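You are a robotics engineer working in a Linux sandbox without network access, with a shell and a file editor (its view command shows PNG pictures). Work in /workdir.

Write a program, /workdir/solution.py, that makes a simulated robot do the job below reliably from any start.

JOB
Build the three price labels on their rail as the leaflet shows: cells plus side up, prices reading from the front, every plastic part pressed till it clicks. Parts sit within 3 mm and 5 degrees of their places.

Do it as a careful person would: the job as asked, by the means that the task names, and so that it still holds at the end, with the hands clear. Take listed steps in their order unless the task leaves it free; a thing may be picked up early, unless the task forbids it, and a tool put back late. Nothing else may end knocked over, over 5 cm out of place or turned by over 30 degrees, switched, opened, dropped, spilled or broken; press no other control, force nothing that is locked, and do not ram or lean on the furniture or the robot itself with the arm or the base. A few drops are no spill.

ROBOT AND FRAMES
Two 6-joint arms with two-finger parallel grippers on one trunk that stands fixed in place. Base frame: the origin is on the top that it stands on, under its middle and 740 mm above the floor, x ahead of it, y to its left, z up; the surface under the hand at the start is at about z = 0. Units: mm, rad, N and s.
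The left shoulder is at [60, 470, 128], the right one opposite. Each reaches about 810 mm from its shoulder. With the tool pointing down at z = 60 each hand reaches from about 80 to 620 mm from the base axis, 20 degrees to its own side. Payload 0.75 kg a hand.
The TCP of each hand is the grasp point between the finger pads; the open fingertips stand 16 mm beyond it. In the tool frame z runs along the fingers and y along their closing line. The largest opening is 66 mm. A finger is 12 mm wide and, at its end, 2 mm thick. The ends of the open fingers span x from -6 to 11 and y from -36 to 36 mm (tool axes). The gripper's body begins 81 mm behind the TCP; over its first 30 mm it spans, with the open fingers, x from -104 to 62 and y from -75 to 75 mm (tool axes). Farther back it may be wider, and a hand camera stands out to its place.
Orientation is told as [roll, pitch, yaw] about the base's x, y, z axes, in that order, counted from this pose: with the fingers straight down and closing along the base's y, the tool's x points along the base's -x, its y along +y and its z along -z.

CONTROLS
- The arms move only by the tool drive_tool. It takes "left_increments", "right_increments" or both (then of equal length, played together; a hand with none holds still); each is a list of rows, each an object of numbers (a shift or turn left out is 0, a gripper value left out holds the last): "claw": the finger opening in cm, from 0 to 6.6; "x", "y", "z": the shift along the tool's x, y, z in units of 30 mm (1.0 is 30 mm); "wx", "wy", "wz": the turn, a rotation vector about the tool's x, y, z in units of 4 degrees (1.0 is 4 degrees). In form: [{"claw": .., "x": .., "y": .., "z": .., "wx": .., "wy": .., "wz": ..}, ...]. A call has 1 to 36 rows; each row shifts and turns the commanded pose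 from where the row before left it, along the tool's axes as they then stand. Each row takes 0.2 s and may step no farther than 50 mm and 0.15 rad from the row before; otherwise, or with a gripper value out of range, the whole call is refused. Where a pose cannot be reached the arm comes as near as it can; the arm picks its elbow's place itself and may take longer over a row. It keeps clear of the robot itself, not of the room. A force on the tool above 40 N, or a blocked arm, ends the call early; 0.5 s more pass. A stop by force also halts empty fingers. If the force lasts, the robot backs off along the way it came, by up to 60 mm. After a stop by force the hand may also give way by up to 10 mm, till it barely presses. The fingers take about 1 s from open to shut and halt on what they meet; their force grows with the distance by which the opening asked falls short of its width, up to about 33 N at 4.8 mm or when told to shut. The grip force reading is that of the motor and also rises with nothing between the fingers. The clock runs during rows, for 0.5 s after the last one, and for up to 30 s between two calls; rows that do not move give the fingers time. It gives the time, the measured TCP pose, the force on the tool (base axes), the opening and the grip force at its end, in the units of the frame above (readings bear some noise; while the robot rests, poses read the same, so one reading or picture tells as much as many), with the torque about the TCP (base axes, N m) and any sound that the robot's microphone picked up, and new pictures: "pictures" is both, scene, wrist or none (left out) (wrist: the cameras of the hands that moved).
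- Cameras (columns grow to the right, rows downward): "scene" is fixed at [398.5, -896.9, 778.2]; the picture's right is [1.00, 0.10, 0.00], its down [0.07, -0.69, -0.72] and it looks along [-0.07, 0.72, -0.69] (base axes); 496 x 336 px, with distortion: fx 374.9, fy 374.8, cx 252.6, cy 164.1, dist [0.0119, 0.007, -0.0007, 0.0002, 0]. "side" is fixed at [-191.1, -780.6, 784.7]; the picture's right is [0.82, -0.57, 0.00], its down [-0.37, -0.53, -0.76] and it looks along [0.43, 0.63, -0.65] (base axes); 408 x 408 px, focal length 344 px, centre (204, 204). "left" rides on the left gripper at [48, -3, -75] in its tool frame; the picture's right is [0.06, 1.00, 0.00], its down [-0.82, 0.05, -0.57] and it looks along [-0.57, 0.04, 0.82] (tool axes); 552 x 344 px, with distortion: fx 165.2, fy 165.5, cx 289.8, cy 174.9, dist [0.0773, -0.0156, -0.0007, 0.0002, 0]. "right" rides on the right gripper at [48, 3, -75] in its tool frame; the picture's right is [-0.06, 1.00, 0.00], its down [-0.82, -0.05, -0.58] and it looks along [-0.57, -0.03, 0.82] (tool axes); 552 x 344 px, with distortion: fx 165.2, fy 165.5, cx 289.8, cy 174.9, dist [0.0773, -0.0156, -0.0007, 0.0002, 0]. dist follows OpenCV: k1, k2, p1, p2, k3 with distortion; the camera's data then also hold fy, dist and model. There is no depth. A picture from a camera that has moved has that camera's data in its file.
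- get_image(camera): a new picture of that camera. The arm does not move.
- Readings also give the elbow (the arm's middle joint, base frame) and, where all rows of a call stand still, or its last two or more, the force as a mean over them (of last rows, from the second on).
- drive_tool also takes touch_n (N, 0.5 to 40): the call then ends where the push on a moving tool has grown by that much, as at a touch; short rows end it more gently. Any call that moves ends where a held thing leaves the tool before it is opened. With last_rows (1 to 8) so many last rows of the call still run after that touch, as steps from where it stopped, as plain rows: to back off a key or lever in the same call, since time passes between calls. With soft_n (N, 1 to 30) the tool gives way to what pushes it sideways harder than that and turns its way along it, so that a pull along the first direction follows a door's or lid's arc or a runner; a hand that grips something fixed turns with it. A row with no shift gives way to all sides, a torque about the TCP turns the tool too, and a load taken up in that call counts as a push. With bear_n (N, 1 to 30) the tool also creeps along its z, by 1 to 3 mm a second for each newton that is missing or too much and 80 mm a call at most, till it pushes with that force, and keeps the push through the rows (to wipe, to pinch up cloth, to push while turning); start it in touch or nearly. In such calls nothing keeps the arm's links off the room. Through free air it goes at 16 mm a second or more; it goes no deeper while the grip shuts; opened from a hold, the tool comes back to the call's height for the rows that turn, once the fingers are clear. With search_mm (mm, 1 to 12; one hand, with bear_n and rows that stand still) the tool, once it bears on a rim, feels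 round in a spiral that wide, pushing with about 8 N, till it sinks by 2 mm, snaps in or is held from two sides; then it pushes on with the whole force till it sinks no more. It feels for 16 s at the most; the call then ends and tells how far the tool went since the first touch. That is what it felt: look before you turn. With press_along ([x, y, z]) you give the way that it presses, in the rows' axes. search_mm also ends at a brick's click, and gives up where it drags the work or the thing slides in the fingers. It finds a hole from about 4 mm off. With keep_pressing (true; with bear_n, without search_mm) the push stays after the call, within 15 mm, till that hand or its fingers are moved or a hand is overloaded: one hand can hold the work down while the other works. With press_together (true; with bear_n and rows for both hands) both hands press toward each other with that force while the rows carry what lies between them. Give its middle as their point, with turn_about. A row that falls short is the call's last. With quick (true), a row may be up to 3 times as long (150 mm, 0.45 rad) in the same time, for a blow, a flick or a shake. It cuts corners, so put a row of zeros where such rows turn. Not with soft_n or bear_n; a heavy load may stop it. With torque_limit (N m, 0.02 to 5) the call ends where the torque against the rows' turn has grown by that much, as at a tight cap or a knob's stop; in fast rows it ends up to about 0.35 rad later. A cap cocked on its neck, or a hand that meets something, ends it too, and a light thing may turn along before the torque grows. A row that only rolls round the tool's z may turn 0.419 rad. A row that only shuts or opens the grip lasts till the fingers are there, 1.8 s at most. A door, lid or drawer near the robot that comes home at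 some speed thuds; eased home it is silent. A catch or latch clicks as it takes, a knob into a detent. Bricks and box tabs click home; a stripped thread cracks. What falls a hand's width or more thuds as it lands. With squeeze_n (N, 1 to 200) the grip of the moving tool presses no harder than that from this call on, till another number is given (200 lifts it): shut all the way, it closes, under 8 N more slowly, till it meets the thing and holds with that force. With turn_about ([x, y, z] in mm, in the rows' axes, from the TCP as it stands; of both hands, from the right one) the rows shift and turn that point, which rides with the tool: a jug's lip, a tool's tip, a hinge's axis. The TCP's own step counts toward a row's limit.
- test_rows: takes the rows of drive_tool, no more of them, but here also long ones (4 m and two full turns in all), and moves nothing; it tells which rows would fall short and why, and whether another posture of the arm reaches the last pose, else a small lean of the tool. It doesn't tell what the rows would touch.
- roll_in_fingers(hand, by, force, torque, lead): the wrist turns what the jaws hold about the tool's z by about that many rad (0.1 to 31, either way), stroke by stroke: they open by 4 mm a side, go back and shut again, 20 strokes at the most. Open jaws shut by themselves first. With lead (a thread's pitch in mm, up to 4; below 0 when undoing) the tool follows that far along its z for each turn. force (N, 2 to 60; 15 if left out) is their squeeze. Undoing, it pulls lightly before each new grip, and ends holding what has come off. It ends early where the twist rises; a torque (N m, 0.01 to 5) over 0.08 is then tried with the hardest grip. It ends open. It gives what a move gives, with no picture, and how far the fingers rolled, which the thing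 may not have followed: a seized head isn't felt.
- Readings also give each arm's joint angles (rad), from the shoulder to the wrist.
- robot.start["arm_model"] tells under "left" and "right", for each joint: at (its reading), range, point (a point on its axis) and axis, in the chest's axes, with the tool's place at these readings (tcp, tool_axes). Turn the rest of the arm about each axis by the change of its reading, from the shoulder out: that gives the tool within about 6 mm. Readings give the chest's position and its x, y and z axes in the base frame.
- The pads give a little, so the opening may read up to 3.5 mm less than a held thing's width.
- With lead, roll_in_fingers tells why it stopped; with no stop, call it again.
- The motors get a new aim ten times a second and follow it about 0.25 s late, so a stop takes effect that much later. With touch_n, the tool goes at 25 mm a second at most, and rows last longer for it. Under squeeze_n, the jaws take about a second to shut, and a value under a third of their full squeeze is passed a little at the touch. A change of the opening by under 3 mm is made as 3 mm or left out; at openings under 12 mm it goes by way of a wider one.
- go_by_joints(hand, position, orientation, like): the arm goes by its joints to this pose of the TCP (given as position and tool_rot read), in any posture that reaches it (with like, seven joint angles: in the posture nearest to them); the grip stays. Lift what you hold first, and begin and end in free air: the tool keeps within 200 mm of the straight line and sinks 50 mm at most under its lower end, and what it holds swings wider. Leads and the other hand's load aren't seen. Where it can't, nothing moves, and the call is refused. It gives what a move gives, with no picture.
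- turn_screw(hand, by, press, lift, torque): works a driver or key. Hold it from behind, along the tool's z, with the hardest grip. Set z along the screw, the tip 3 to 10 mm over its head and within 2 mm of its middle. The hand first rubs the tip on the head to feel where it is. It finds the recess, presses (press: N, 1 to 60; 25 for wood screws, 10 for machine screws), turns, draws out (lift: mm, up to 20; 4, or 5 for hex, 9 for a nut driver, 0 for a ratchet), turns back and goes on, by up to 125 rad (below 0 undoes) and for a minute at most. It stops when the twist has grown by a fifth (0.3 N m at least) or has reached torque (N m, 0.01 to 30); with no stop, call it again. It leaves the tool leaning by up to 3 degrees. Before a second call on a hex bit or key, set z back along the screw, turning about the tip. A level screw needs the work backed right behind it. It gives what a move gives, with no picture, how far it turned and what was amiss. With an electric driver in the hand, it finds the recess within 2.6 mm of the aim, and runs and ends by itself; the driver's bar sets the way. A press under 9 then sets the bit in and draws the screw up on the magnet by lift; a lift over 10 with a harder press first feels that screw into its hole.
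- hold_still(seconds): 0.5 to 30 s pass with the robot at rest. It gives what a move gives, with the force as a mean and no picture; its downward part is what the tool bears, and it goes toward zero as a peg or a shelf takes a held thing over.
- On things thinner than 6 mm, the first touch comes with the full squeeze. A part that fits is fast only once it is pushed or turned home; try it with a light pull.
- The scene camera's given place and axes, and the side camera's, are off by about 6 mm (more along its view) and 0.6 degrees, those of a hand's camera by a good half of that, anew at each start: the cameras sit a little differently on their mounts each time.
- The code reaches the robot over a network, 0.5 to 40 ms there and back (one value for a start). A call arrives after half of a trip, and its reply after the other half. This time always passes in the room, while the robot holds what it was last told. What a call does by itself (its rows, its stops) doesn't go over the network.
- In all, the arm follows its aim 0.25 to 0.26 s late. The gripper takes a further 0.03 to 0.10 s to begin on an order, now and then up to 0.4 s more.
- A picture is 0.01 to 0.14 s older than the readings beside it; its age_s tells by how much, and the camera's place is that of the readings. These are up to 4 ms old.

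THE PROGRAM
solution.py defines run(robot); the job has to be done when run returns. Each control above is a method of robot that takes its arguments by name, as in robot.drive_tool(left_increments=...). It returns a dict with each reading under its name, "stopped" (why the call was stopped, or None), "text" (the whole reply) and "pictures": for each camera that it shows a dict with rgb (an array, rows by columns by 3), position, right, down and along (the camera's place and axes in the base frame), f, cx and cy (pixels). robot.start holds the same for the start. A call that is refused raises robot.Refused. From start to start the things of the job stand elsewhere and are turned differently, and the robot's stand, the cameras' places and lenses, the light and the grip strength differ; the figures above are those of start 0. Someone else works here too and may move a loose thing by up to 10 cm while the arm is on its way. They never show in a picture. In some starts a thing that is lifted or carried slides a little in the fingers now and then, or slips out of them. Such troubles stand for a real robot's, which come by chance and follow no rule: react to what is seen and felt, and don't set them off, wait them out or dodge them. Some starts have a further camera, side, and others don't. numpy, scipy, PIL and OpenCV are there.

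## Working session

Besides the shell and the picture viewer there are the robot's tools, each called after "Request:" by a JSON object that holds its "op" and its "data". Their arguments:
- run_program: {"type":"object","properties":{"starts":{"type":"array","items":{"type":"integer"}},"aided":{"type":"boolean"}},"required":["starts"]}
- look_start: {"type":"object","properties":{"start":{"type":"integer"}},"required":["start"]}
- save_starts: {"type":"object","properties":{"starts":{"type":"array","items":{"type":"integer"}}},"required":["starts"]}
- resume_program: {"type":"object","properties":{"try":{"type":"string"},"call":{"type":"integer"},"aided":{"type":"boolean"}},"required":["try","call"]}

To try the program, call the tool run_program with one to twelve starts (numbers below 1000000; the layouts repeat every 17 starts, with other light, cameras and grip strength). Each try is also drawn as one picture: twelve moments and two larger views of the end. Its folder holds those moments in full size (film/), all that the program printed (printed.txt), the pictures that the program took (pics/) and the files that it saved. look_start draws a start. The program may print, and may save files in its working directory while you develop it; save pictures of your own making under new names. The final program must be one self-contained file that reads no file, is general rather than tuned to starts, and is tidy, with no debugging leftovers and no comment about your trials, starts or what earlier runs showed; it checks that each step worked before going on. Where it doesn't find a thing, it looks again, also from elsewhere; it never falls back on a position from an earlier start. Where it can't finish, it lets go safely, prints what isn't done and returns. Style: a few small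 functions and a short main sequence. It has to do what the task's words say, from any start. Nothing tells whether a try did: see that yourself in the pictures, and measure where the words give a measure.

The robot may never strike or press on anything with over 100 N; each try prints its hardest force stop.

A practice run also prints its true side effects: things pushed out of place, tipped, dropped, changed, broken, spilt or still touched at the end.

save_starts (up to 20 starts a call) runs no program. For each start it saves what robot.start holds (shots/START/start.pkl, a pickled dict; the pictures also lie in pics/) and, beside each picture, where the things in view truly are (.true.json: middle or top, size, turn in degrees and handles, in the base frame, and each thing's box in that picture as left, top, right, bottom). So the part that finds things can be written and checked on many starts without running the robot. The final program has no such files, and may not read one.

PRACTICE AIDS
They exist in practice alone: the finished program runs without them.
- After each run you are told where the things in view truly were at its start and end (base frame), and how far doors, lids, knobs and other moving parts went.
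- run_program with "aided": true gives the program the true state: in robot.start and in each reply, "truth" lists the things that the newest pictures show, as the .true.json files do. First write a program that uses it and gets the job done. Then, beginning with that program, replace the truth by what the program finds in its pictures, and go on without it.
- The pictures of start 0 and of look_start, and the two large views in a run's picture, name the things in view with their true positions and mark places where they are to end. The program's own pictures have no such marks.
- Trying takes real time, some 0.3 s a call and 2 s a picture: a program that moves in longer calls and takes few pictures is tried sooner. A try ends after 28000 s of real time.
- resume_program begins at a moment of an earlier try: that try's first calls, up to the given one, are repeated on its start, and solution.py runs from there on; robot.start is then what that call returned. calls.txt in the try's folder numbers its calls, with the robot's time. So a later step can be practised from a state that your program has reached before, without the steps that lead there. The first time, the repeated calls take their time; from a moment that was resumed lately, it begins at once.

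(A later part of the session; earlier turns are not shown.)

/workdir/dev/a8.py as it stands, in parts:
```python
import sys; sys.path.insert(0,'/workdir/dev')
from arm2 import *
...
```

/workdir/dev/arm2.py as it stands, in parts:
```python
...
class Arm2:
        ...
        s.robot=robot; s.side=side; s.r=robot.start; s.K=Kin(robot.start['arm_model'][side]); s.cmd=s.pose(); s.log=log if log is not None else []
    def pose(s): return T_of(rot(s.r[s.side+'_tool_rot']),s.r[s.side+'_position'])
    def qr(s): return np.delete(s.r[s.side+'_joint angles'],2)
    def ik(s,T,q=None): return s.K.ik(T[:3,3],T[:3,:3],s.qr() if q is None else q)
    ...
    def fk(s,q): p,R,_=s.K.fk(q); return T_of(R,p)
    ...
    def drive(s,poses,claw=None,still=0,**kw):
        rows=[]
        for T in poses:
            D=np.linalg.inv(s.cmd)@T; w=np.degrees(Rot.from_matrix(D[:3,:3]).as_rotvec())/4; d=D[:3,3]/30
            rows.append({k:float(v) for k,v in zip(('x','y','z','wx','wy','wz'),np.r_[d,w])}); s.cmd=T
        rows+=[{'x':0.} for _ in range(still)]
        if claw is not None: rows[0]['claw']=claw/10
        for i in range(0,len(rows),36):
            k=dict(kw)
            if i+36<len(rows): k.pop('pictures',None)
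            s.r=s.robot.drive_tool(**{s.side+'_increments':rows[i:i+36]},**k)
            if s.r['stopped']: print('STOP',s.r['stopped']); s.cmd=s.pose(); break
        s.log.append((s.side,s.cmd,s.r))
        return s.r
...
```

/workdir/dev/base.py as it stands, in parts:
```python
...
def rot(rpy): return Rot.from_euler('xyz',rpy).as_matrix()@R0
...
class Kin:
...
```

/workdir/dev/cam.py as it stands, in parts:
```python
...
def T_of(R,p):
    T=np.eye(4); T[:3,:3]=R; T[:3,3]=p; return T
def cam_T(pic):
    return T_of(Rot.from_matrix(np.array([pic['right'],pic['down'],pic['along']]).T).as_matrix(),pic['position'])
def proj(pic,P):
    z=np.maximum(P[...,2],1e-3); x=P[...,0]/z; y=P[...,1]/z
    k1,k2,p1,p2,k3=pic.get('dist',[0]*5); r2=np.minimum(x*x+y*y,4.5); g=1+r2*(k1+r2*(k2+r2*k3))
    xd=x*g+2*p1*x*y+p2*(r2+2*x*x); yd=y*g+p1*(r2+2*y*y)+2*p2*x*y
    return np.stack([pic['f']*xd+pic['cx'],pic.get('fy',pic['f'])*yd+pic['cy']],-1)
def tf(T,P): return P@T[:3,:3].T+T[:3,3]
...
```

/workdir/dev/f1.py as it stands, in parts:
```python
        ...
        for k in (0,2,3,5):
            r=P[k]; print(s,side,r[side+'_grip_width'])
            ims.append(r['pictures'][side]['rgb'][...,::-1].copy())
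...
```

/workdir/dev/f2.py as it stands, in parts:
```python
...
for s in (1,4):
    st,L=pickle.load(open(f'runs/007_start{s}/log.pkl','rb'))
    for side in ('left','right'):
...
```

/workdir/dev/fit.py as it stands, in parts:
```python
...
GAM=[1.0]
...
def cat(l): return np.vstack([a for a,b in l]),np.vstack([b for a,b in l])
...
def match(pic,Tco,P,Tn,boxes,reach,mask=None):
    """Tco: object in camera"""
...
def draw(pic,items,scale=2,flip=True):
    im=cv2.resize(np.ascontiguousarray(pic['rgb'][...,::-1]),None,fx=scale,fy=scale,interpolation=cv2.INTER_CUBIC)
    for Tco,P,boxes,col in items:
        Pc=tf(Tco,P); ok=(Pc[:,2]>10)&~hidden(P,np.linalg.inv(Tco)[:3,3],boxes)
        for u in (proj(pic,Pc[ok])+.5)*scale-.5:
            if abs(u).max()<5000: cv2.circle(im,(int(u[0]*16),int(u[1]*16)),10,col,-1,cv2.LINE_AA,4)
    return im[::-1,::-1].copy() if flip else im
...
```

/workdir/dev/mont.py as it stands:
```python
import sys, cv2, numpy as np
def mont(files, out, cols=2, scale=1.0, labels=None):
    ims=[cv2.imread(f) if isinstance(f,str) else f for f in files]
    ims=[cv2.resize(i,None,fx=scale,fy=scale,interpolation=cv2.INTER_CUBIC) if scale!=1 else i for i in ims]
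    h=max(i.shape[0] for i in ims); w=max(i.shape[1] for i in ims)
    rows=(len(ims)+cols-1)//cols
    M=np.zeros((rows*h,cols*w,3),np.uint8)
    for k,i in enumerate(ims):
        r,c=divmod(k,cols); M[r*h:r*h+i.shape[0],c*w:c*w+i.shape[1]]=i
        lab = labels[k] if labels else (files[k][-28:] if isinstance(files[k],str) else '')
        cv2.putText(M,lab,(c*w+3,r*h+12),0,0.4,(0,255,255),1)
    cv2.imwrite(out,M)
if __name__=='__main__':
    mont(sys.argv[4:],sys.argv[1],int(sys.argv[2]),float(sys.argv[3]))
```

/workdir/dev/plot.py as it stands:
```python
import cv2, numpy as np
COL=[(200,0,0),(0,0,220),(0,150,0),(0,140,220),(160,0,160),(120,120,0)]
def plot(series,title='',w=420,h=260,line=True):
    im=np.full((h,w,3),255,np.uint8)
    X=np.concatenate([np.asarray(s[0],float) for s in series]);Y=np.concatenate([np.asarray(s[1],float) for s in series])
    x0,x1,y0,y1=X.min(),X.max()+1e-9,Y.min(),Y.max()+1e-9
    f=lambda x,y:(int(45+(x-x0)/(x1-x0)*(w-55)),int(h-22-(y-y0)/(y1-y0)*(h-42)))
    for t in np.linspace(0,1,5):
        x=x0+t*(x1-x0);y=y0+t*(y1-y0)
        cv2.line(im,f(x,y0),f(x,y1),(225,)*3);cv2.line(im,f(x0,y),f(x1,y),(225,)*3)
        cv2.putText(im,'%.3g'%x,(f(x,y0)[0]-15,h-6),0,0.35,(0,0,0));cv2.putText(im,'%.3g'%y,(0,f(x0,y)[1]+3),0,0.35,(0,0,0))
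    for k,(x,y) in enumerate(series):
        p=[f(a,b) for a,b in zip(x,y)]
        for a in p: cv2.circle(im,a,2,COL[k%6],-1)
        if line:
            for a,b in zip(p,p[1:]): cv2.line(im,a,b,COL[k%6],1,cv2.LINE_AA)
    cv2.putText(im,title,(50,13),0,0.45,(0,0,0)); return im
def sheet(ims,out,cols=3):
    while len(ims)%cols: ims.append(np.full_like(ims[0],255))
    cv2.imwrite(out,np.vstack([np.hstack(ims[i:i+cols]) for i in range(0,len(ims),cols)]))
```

View /workdir/v/a.png

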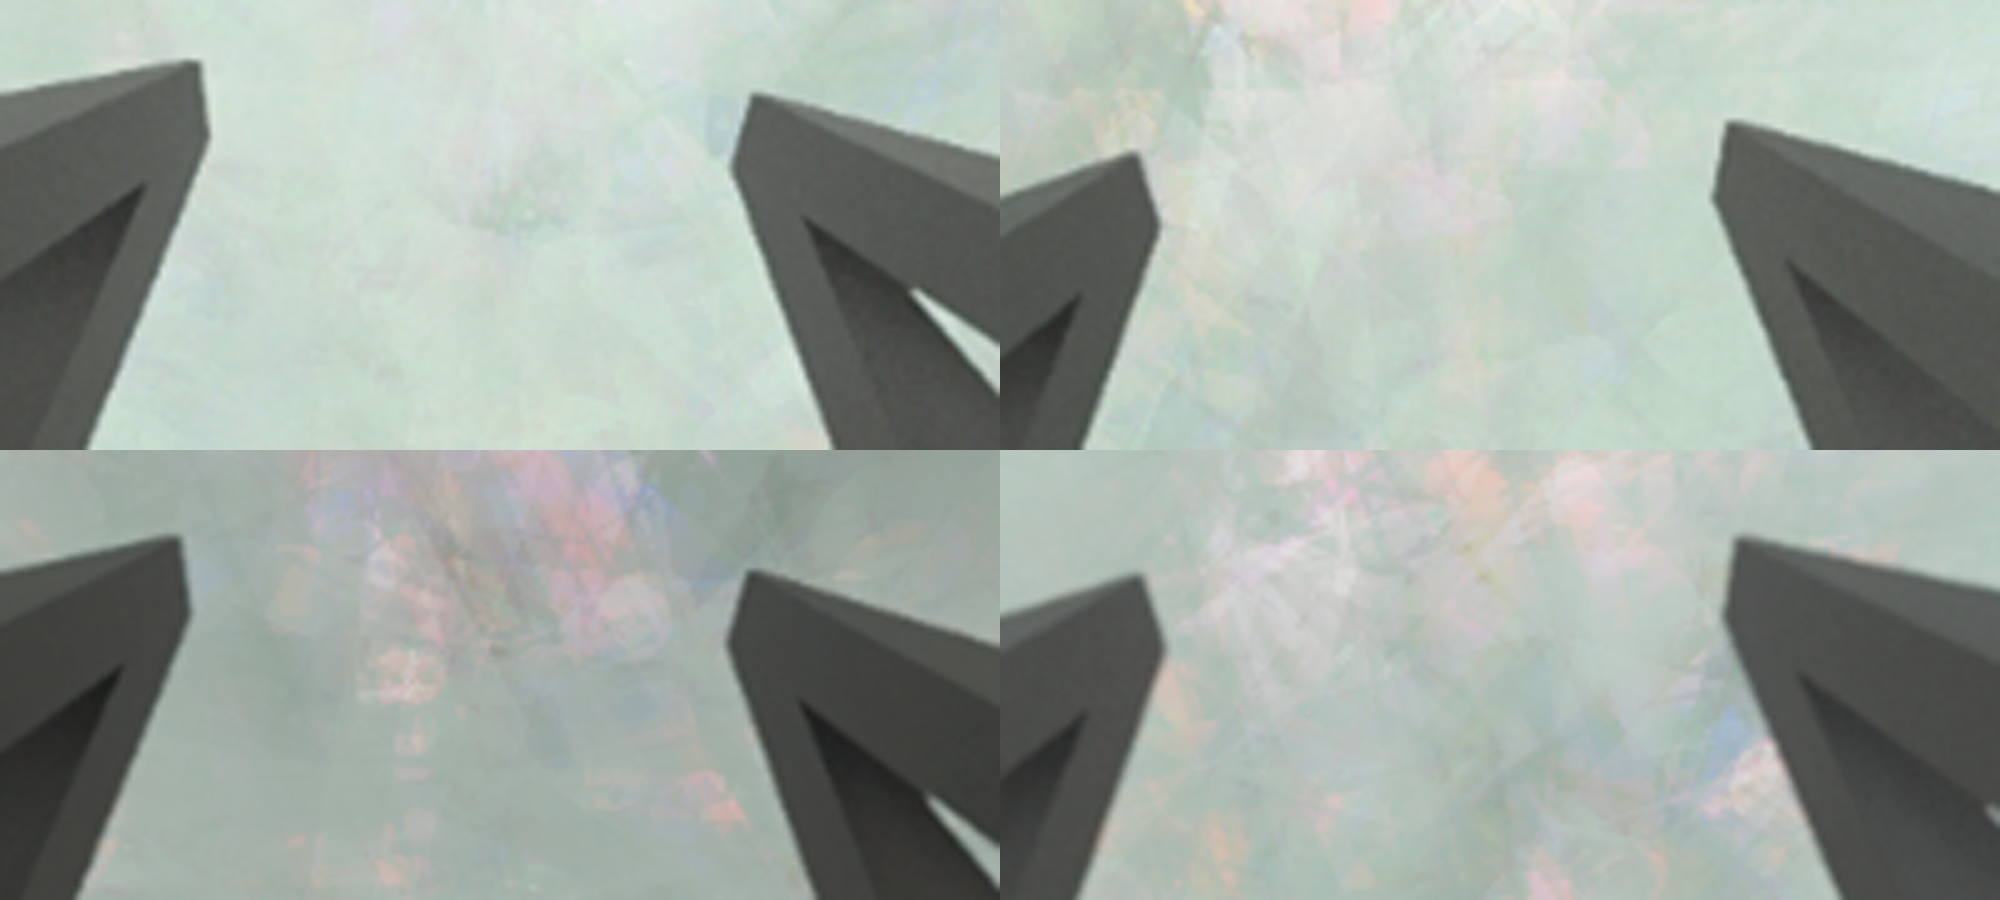

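```bash
cd /workdir; cat > dev/f3.py <<'E'
import sys; sys.path.insert(0,'/workdir/dev')
from arm2 import *
from fit import *
from mont import mont
GAM[0]=1.7
def seg(a,b,n,t0=0.1,t1=0.9):
    a=np.array(a,float);b=np.array(b,float);t=np.linspace(t0,t1,n)[:,None]
    return a+t*(b-a),np.tile((b-a)/np.linalg.norm(b-a),(n,1))
def fing(D,w):
    d=type('d',(),D); E=[]
    for k in (-1,1):
        y=w/2+d.g
        E+=[seg([6,k*y,16],[d.xb,k*y,16],8,.2,.8),seg([d.xb,k*y,16],[d.xc,k*(y+d.yc),-24],16),seg([6,k*(y+d.t),16],[d.xd,k*(y+d.yd),-24],16)]
    return cat(E)
D=dict(g=0.,xb=-6.,xc=-12.,yc=0.,t=2.,xd=19.,yd=16.)
C={}
for s in (1,4):
    st,L=pickle.load(open(f'runs/007_start{s}/log.pkl','rb'))
    for side in ('left','right'):
        P=[r for sd,c,r in L if sd==side and r['pictures']]
        Ms=np.array([np.linalg.inv(T_of(rot(r[side+'_tool_rot']),r[side+'_position']))@cam_T(r['pictures'][side]) for r in P])
        M=T_of(Rot.from_matrix(Ms[:,:3,:3]).mean().as_matrix(),Ms[:,:3,3].mean(0)); print(M[:3,3],Ms[:,:3,3].std(0),np.degrees(Rot.from_matrix(M[:3,:3]).as_euler('xyz')))
        pic=dict(P[8]['pictures'][side]); pic['rgb']=np.percentile([r['pictures'][side]['rgb'] for r in P[7:]],75,axis=0).astype(np.uint8)
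        C[s,side]=(M,[(pic,65.9)]+[(r['pictures'][side],r[side+'_grip_width']) for r in P[:5]])
keys=list(C); free=list(D)[:]; free.remove('t')
off={k:np.zeros(3) for k in keys}
def Tco(k,o): return np.linalg.inv(T_of(np.eye(3),o)@C[k][0])
for reach in (14,10,8,5,3,2,2):
    Mt={}
    for k in keys:
        for j,(pic,w) in enumerate(C[k][1]):
            P,Tn=fing(D,w); Mt[k,j]=match(pic,Tco(k,off[k]),P,Tn,[],min(reach,w/3))
    def res(x):
        Dx={**D,**dict(zip(free,x))}; r=[]
        for (k,j),(idx,q,n,g) in Mt.items():
            pic,w=C[k][1][j]; i=len(free)+3*keys.index(k)
            r.append(((proj(pic,tf(Tco(k,x[i:i+3]),fing(Dx,w)[0][idx]))-q)*n).sum(1)*np.minimum(g/40,1))
        return np.concatenate(r+[x[len(free):]/30])
    r=least_squares(res,np.r_[[D[f] for f in free],np.concatenate([off[k] for k in keys])],loss='cauchy',f_scale=max(.3,reach/5))
    D.update(zip(free,r.x)); off={k:r.x[len(free)+3*i:][:3] for i,k in enumerate(keys)}
    print(reach,np.median(abs(r.fun)),{k:round(float(v),2) for k,v in D.items()},off)
ims=[]
for k in keys:
    for j in (0,3):
        pic,w=C[k][1][j]; ims.append(draw(pic,[(Tco(k,off[k]),fing(D,w)[0],[],(0,0,255))],3,False)[330:800,400:1400])
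mont(ims,'v/a.png',2,0.8,labels=['']*16)
pickle.dump((C,off,D),open('dev/fing.pkl','wb'))
E
python dev/f3.py; python dev/a8.py | grep -A1 -E ' off [0-9]'
```

```text
[ 48.654  -2.712 -73.073] [0.506 0.599 0.212] [-35.087  -0.015  86.596]
[ 48.24    2.793 -74.717] [0.364 0.381 0.174] [-35.087   0.024  93.461]
[ 47.977  -3.08  -73.228] [0.596 0.604 0.171] [-35.082  -0.005  86.658]
[ 47.757   2.852 -74.785] [0.315 0.414 0.194] [-35.101   0.024  93.511]
14 0.31565586352850583 {'g': -0.06, 'xb': -4.72, 'xc': -18.76, 'yc': 3.63, 't': 2.0, 'xd': 14.48, 'yd': 19.32} {(1, 'left'): array([-6.041, -2.604, -2.18 ]), (1, 'right'): array([-1.762,  2.334,  4.801]), (4, 'left'): array([-3.19 , -1.011, -0.527]), (4, 'right'): array([-4.253,  1.232,  4.223])}
10 0.11765991334812563 {'g': -0.12, 'xb': -4.0, 'xc': -18.48, 'yc': 4.07, 't': 2.0, 'xd': 13.81, 'yd': 19.93} {(1, 'left'): array([-5.218, -2.81 , -6.   ]), (1, 'right'): array([-1.323,  2.335,  4.938]), (4, 'left'): array([-2.774, -1.031, -1.974]), (4, 'right'): array([-3.904,  1.246,  3.701])}
8 0.10728635310700241 {'g': -0.12, 'xb': -4.0, 'xc': -18.47, 'yc': 4.05, 't': 2.0, 'xd': 13.85, 'yd': 19.79} {(1, 'left'): array([-5.211, -2.808, -6.044]), (1, 'right'): array([-1.326,  2.336,  4.975]), (4, 'left'): array([-2.776, -1.028, -1.942]), (4, 'right'): array([-3.91,  1.24,  3.72])}
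5 0.10038924518528539 {'g': -0.11, 'xb': -3.97, 'xc': -18.41, 'yc': 4.03, 't': 2.0, 'xd': 13.89, 'yd': 19.7} {(1, 'left'): array([-5.18 , -2.81 , -6.097]), (1, 'right'): array([-1.308,  2.33 ,  4.97 ]), (4, 'left'): array([-2.747, -1.032, -1.951]), (4, 'right'): array([-3.888,  1.24 ,  3.692])}
3 0.09823168917323852 {'g': -0.11, 'xb': -3.96, 'xc': -18.41, 'yc': 4.03, 't': 2.0, 'xd': 13.89, 'yd': 19.68} {(1, 'left'): array([-5.169, -2.812, -6.115]), (1, 'right'): array([-1.299,  2.329,  4.958]), (4, 'left'): array([-2.733, -1.037, -1.941]), (4, 'right'): array([-3.88 ,  1.239,  3.677])}
2 0.09631529291973398 {'g': -0.11, 'xb': -3.95, 'xc': -18.39, 'yc': 4.03, 't': 2.0, 'xd': 13.9, 'yd': 19.69} {(1, 'left'): array([-5.161, -2.812, -6.126]), (1, 'right'): array([-1.288,  2.329,  4.948]), (4, 'left'): array([-2.717, -1.04 , -1.94 ]), (4, 'right'): array([-3.869,  1.239,  3.667])}
2 0.09741887833937987 {'g': -0.11, 'xb': -3.95, 'xc': -18.38, 'yc': 4.03, 't': 2.0, 'xd': 13.89, 'yd': 19.69} {(1, 'left'): array([-5.161, -2.812, -6.124]), (1, 'right'): array([-1.287,  2.33 ,  4.946]), (4, 'left'): array([-2.717, -1.04 , -1.939]), (4, 'right'): array([-3.869,  1.239,  3.668])}
('007_start1', 'left') off 27 cost 52 med [0.19 0.26 0.27] [0.09 0.08 0.05]
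    off [ 0.  -0.3  0.2  3.1  0.8  3.5] mount [-3.1  4.7 -3.5] [-0.  -0.1 -0.2] rail [316.8 -67.2] g [0. 0. 0. 0. 0. 0.] b [0. 0. 0. 0. 0. 0.] gain [0. 0. 0. 0. 0. 0.]
--
('007_start1', 'right') off 26 cost 53 med [0.25 0.29 0.19] [0.12 0.12 0.06]
    off [-0.   0.5 -0.2 -1.8  1.7 -0.5] mount [ 2.5 -4.1  3. ] [-0.2  0.1  0. ] rail [328.4 -62.8] g [0. 0. 0. 0. 0. 0.] b [0. 0. 0. 0. 0. 0.] gain [0. 0. 0. 0. 0. 0.]
--
('007_start4', 'left') off 23 cost 71 med [0.28 0.19 0.32] [0.12 0.12 0.05]
    off [0.  0.  0.1 2.6 1.4 1.6] mount [-0.2  1.  -1.6] [-0.2  0.  -0.1] rail [318.7  33.6] g [0. 0. 0. 0. 0. 0.] b [0. 0. 0. 0. 0. 0.] gain [0. 0. 0. 0. 0. 0.]
--
('007_start4', 'right') off 27 cost 109 med [0.31 0.24 0.28] [0.12 0.08 0.07]
    off [-0.   0.1 -0.2  2.1  1.4 -0.4] mount [ 1.4 -1.5  3.3] [-0.3 -0.  -0.1] rail [319.2  45.5] g [0. 0. 0. 0. 0. 0.] b [0. 0. 0. 0. 0. 0.] gain [0. 0. 0. 0. 0. 0.]
```

View /workdir/v/a.png

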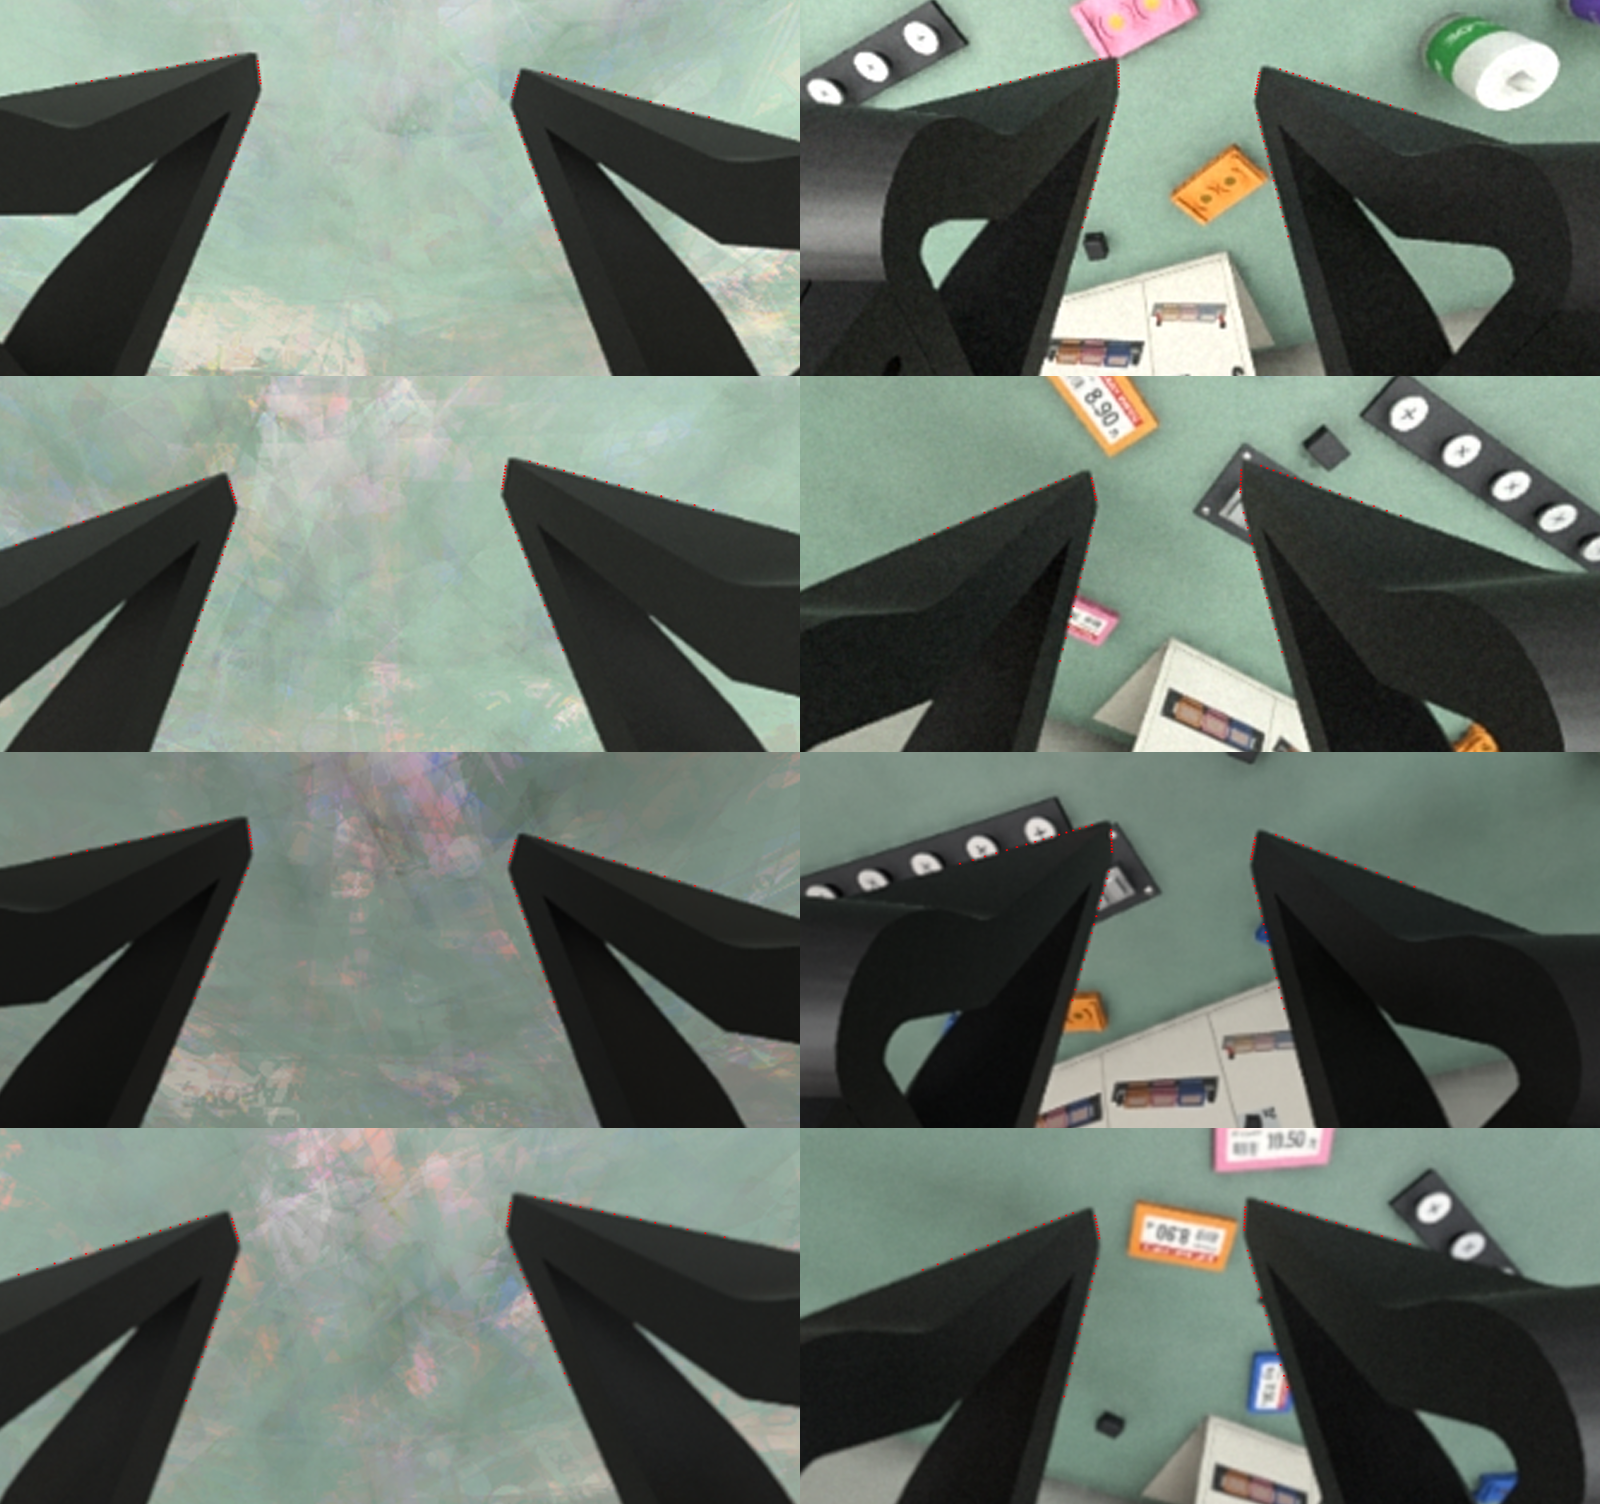

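```bash
cd /workdir
cat > dev/lay.py <<'E'
import json,glob,numpy as np,cv2,sys
sys.path.insert(0,'/workdir/dev')
def things(s):
    T={}
    for f in sorted(glob.glob(f'/workdir/shots/{s}/pics/*.true.json')):
        for t in json.load(open(f))['things']: T[t['name'],tuple(t['centre'])]=t
    return list(T.values())
def poly(t):
    a=np.radians(t['yaw']); R=np.array([[np.cos(a),-np.sin(a)],[np.sin(a),np.cos(a)]])
    return np.array(t['centre'][:2])+(np.array([[1,1],[1,-1],[-1,-1],[-1,1]])*np.array(t['size'][:2])/2)@R.T
if __name__=='__main__':
    from mont import mont
    ims=[]
    for s in range(17):
        im=np.full((330,560,3),255,np.uint8); f=lambda p:(int((700-p[1])*.4),int((760-p[0])*.4))
        for c,r in (((60,470),570),((60,-470),570),((60,470),90),((60,-470),90),((0,0),45)): cv2.circle(im,f(c),int(r*.4),(180,180,180),1)
        for t in things(s):
            n=t['name']; col=(255,100,0) if 'blue' in n else (200,100,255) if 'pink' in n else (0,140,255) if 'orange' in n else (0,0,0) if 'black' in n else (0,160,0)
            P=np.array([f(p) for p in poly(t)])
            if 'display' in n or 'end cap' in n: cv2.fillPoly(im,[P],col)
            else: cv2.polylines(im,[P],True,col,2 if 'back' in n else 1)
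        ims.append(im)
        print(s,len([t for t in things(s) if any(k in t['name'] for k in('label','display','end cap'))]),{t['name'] for t in things(s) if not any(k in t['name'] for k in('label','display','cell','end cap','rail leaf'))})
    mont(ims,'v/a.png',4,0.9,labels=[str(i) for i in range(17)])
E
python dev/lay.py
cat > dev/k1.py <<'E'
import sys; sys.path.insert(0,'/workdir/dev')
from arm2 import *
for s in (1,4):
    st,L=pickle.load(open(f'runs/007_start{s}/log.pkl','rb'))
    for side in ('left','right'):
        K=Kin(st['arm_model'][side]); E=[]
        for sd,c,r in L:
            if sd!=side: continue
            q=np.delete(r[side+'_joint angles'],2); p,R,J=K.fk(q)
            E.append(np.r_[p-r[side+'_position'],1000*Rot.from_matrix(R@rot(r[side+'_tool_rot']).T).as_rotvec()])
        print(side,np.mean(E,0),np.std(E,0),np.abs(E).max(0))
E
python dev/k1.py
```

```text
0 8 set()
1 8 set()
2 8 {'purple banded wipes roll', 'green banded wipes roll'}
3 8 set()
4 8 set()
5 8 set()
6 8 set()
7 8 set()
8 8 set()
9 8 set()
10 8 set()
11 8 set()
12 8 set()
13 8 set()
14 8 set()
15 8 set()
16 8 {'green banded wipes roll'}
left [-0.115 -0.052 -0.029 -0.129 -0.054 -0.109] [0.237 0.265 0.296 1.084 0.892 1.075] [0.492 0.607 0.641 2.452 2.51  2.714]
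right [ 0.034 -0.027  0.056  0.118 -0.286 -0.329] [0.248 0.241 0.341 1.003 1.055 1.103] [0.604 0.521 1.049 2.64  2.168 2.031]
left [-0.068  0.009  0.078  0.193  0.031 -0.129] [0.249 0.24  0.282 0.887 1.019 0.868] [0.728 0.52  0.649 2.044 2.222 2.163]
right [-0.122  0.043 -0.062 -0.162  0.249  0.116] [0.308 0.175 0.319 0.787 0.976 1.125] [0.599 0.408 0.757 1.685 2.17  2.292]
```

View /workdir/v/a.png

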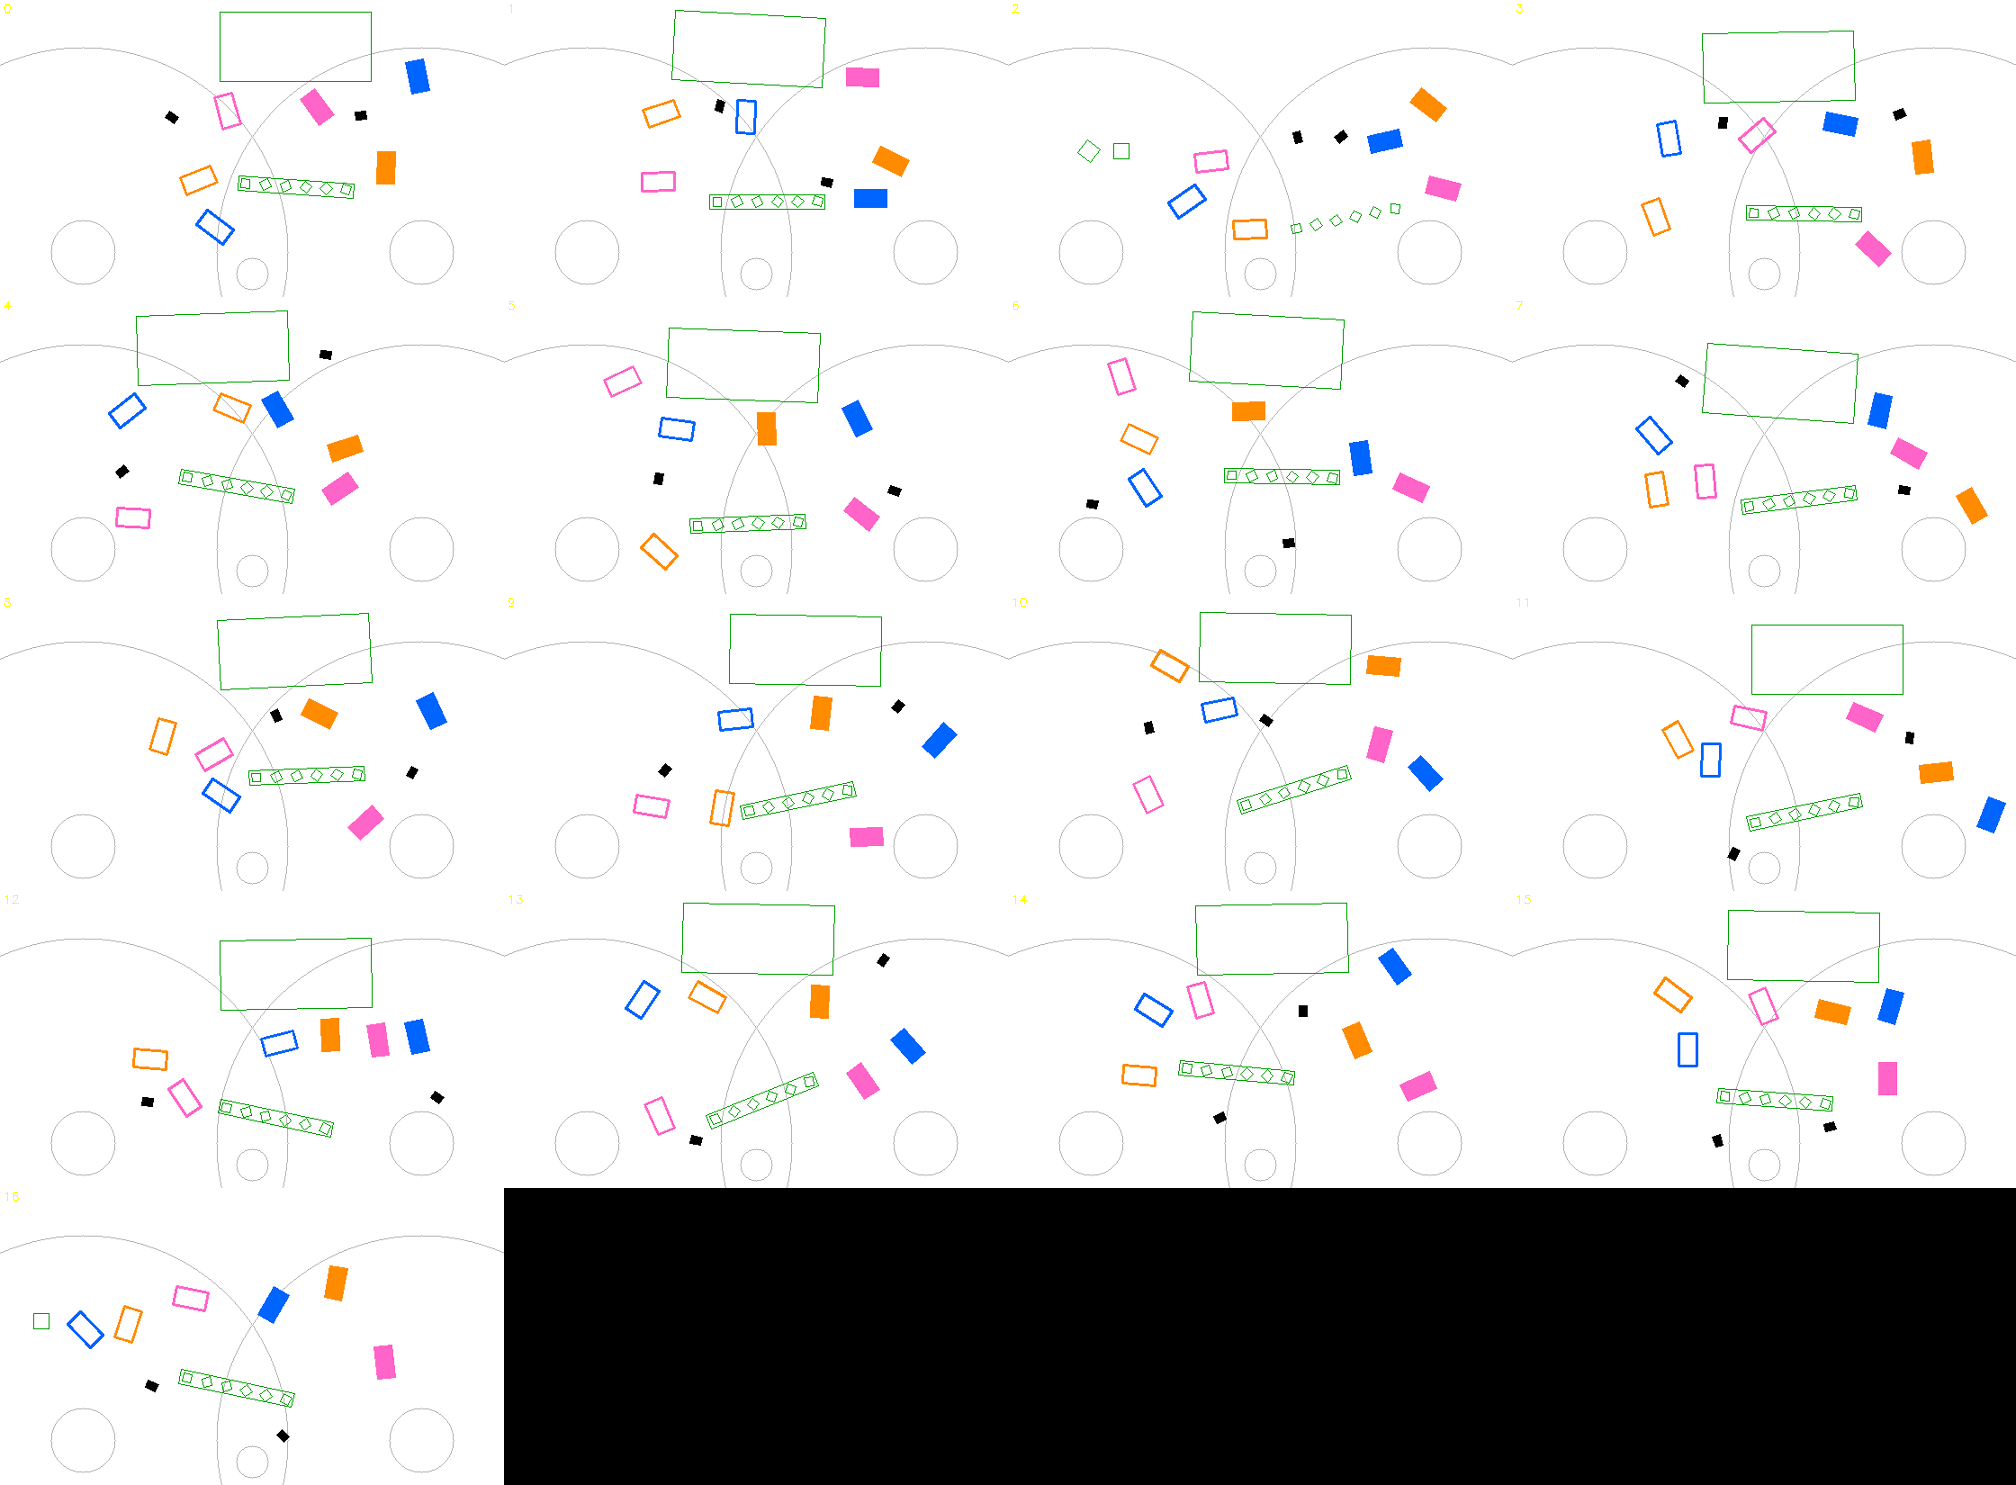

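```bash
cd /workdir; cat > dev/k2.py <<'E'
import sys; sys.path.insert(0,'/workdir/dev')
from arm2 import *
from plot import *
ims=[]
for s in (1,4):
    st,L=pickle.load(open(f'runs/007_start{s}/log.pkl','rb'))
    for side in ('left','right'):
        K=Kin(st['arm_model'][side]); X=[];Y=[];G=[];B=[]
        for sd,c,r in L:
            if sd!=side: continue
            q=np.delete(r[side+'_joint angles'],2); q=K.ik(np.array(r[side+'_position']),rot(r[side+'_tool_rot']),q)[0]; qc=K.ik(c[:3,3],c[:3,:3],q)[0]; p,R,J=K.fk(q)
            X.append(qc-q); Y.append(J.T@np.r_[np.array(r[side+'_force'])/1000,r[side+'_torque']]); G.append(J[2]/1000)
            if r['pictures']:
                px=r['pictures'][side]['rgb'][:130:3,::3].reshape(-1,3).astype(float); px=px[(px[:,1]>60)&(px[:,0]<.93*px[:,1])&(px[:,0]>.7*px[:,1])]
                B.append(int(np.median(px[:,1])))
        X=np.array(X)[7:];Y=np.array(Y)[7:];G=np.array(G)[7:]
        print(s,side,K.ax[0],B)
        for j in range(6):
            A=np.c_[Y[:,j],G[:,j],np.ones(len(X))]; c=np.linalg.lstsq(A,X[:,j],rcond=None)[0]
            print('  j',j,'kp',round(1/c[0]),c[1:]*1000,'res',(X[:,j]-A@c).std()*1000,'tau',np.percentile(Y[:,j],[5,95]))
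            ims.append(plot([(1000*X[:,j],Y[:,j])],f'{s}{side} j{j}',330,220,line=False))
sheet(ims,'v/a.png',6)
E
python dev/k2.py
```

```text
1 left [ 0.  0. -1.] [188, 183, 200, 194, 200, 209, 184, 183, 182, 190, 172, 173, 203, 173, 201, 182, 190, 178, 183, 171, 201, 149, 219, 178, 199, 171, 182, 175, 169, 187, 233, 182, 190, 202]
  j 0 kp -222 [0.    1.126] res 5.028439430948541 tau [-0.591  0.591]
  j 1 kp 142 [ 11.7   -18.791] res 10.45415735428808 tau [-0.911  1.271]
  j 2 kp -266 [-29.796 -14.948] res 5.492643492769592 tau [-2.384  2.557]
  j 3 kp -30043 [106.096   0.651] res 2.355578964992119 tau [-0.185  0.193]
  j 4 kp -2311 [85.219  0.225] res 4.457289315358887 tau [-1.646  2.195]
  j 5 kp -10 [14795.362     0.074] res 3.7524641407387573 tau [-0.076  0.069]
1 right [0. 0. 1.] [183, 191, 188, 182, 191, 189, 187, 188, 193, 192, 170, 170, 174, 169, 178, 186, 165, 206, 166, 170, 182, 199, 179, 161, 163, 176, 194, 175, 163, 173, 166, 160, 196, 156]
  j 0 kp -161 [ 0.    -0.229] res 4.208966166211888 tau [-0.6    0.401]
  j 1 kp 1004 [ 11.373 -11.566] res 10.262249016655188 tau [-0.527  0.656]
  j 2 kp -217 [14.121 -7.199] res 4.822761886472754 tau [-1.892  1.818]
  j 3 kp -242 [81.478  0.423] res 3.0414038550820677 tau [-0.242  0.203]
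  j 4 kp -4974 [44.917  1.307] res 4.446034292154921 tau [-1.301  1.129]
  j 5 kp -16 [35691.198    -0.971] res 3.8510116664141565 tau [-0.098  0.078]
4 left [ 0.  0. -1.] [136, 140, 141, 138, 146, 137, 135, 133, 123, 123, 127, 134, 118, 137, 135, 124, 130, 111, 126, 131, 111, 127, 115, 127, 111, 112, 122, 133, 112, 131, 111, 122, 130, 122]
  j 0 kp -248 [ 0.    -0.763] res 4.17757483997396 tau [-0.411  0.521]
  j 1 kp 301 [23.342 -9.199] res 11.223663900358579 tau [-0.475  0.915]
  j 2 kp -267 [-79.308 -33.601] res 4.340241885252663 tau [-2.045  2.145]
  j 3 kp -359 [81.913  1.31 ] res 3.1551392856955776 tau [-0.176  0.202]
  j 4 kp 1807 [85.706  1.899] res 3.3622955007171345 tau [-1.488  1.644]
  j 5 kp -11 [-54903.127     -2.6  ] res 3.8609202341903748 tau [-0.074  0.07 ]
4 right [0. 0. 1.] [160, 157, 163, 162, 153, 163, 166, 152, 178, 163, 171, 158, 137, 154, 164, 151, 161, 147, 144, 141, 164, 174, 156, 158, 147, 166, 131, 161, 156, 146, 166, 141, 151, 167]
  j 0 kp 3751 [ 0.    -0.478] res 4.992513942832352 tau [-0.555  0.361]
  j 1 kp 139 [29.754 -5.705] res 10.695501915413686 tau [-0.727  1.016]
  j 2 kp -246 [41.61   2.525] res 4.275191046934734 tau [-2.167  2.253]
  j 3 kp -196 [72.339 -0.687] res 2.7297753085495757 tau [-0.235  0.14 ]
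  j 4 kp 6223 [18.295  1.001] res 3.8445289569571437 tau [-1.539  1.641]
  j 5 kp -9 [10620.75     -0.619] res 4.266425974904139 tau [-0.09   0.079]
```

View /workdir/v/a.png

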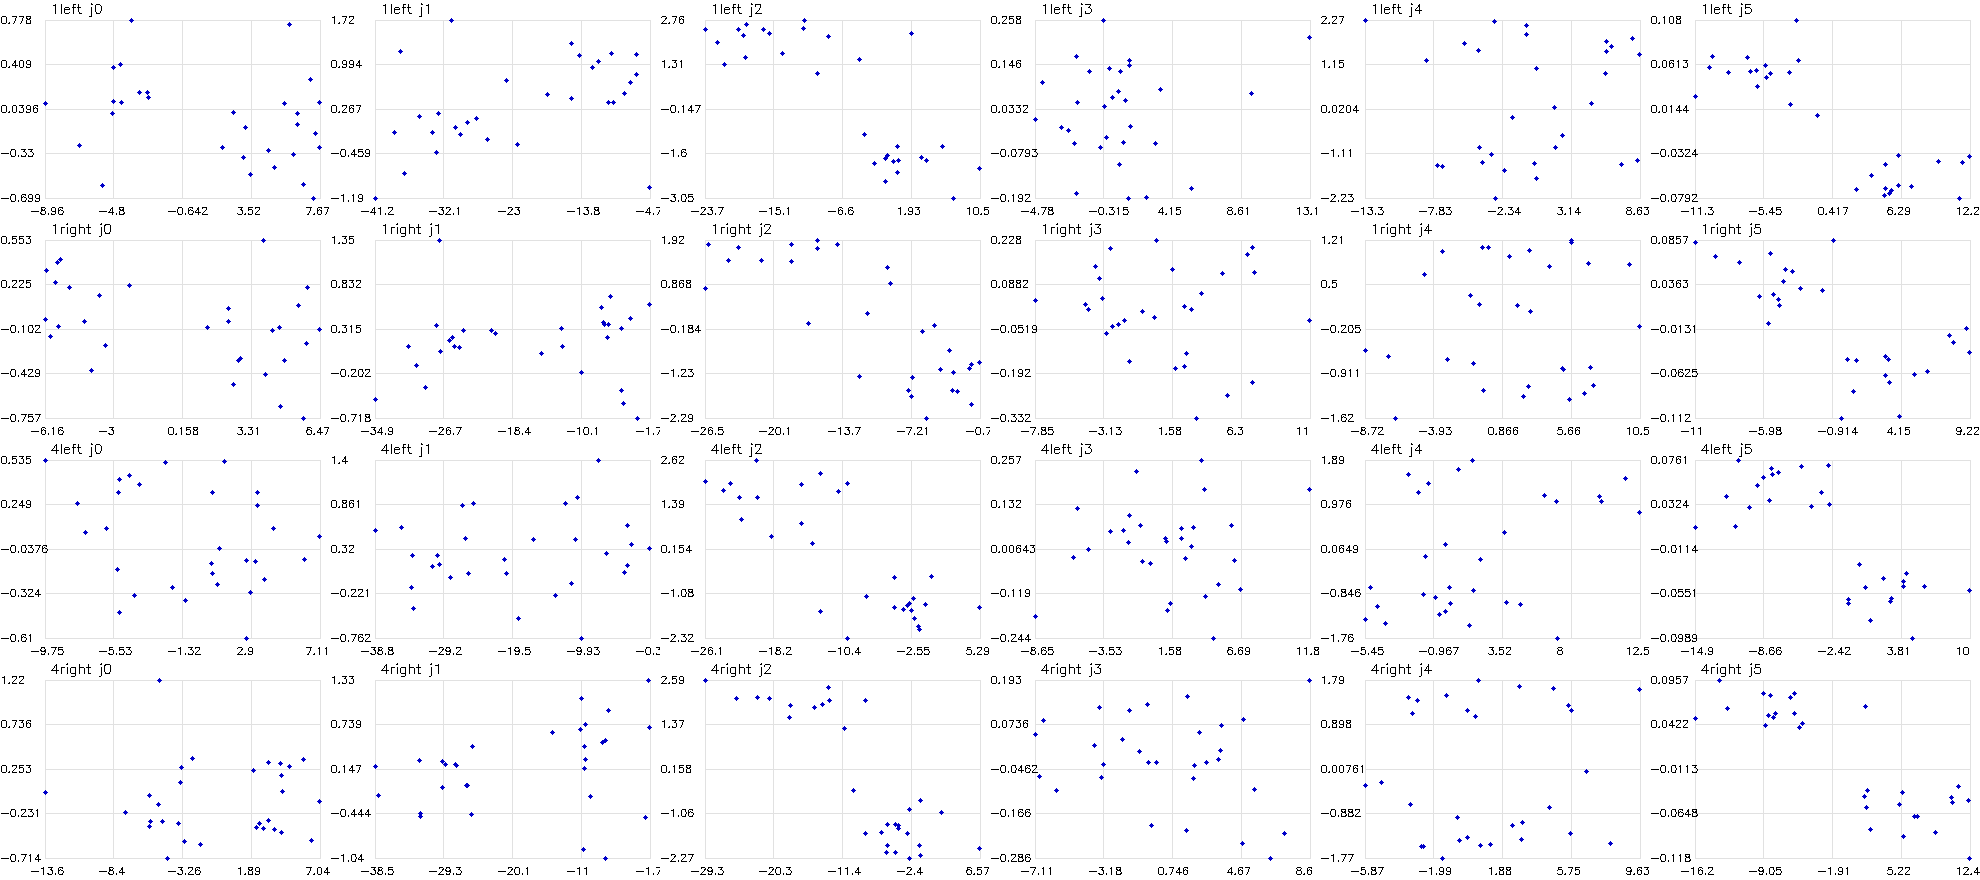

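```bash
cd /workdir; cat > dev/f4.py <<'E'
import sys; sys.path.insert(0,'/workdir/dev')
from arm2 import *
from fit import *
C,off,D=pickle.load(open('dev/fing.pkl','rb'))
for k,(M,pics) in C.items():
    T=T_of(np.eye(3),off[k]-[4,0,16])@M; pic=pics[0][0]
    K=np.array([[pic['f'],0,pic['cx']],[0,pic['fy'],pic['cy']],[0,0,1]])
    o=[]
    for u in (10,40,70,100,470,500,540):
        g=pic['rgb'][:,u,1].astype(float); v=100+np.argmin(np.diff(g[100:215]))+.5
        n=cv2.undistortPointsIter(np.array([[[u,v]]]),K,pic['dist'],None,None,(3,30,1e-4))[0,0]; d=T[:3,:3]@[*n,1]
        o.append([T[0,3]+d[0]/d[2]*(z-T[2,3]) for z in (-70,-60,-50)])
    print(k,T[:3,3]);print(np.array(o).T)
E
python dev/f4.py
```

```text
(1, 'left') [ 39.493  -5.523 -95.197]
[[24.698 25.167 24.947 24.542 24.766 24.436 24.988]
 [18.827 19.482 19.174 18.608 18.921 18.46  19.232]
 [12.955 13.796 13.401 12.674 13.076 12.484 13.475]]
(1, 'right') [ 42.953   5.123 -85.77 ]
[[28.757 28.527 29.097 30.563 30.457 29.121 28.277]
 [19.754 19.379 20.311 22.707 22.533 20.349 18.971]
 [10.752 10.231 11.524 14.85  14.609 11.578  9.665]]
(4, 'left') [ 41.26   -4.12  -91.166]
[[26.371 26.286 26.024 26.448 26.953 25.73  26.081]
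 [19.337 19.211 18.826 19.45  20.194 18.392 18.909]
 [12.302 12.136 11.628 12.452 13.435 11.055 11.738]]
(4, 'right') [ 39.888   4.091 -87.117]
[[26.69  26.298 26.7   28.008 28.318 27.267 26.558]
 [18.98  18.359 18.995 21.068 21.558 19.894 18.77 ]
 [11.269 10.419 11.29  14.127 14.799 12.52  10.982]]
```

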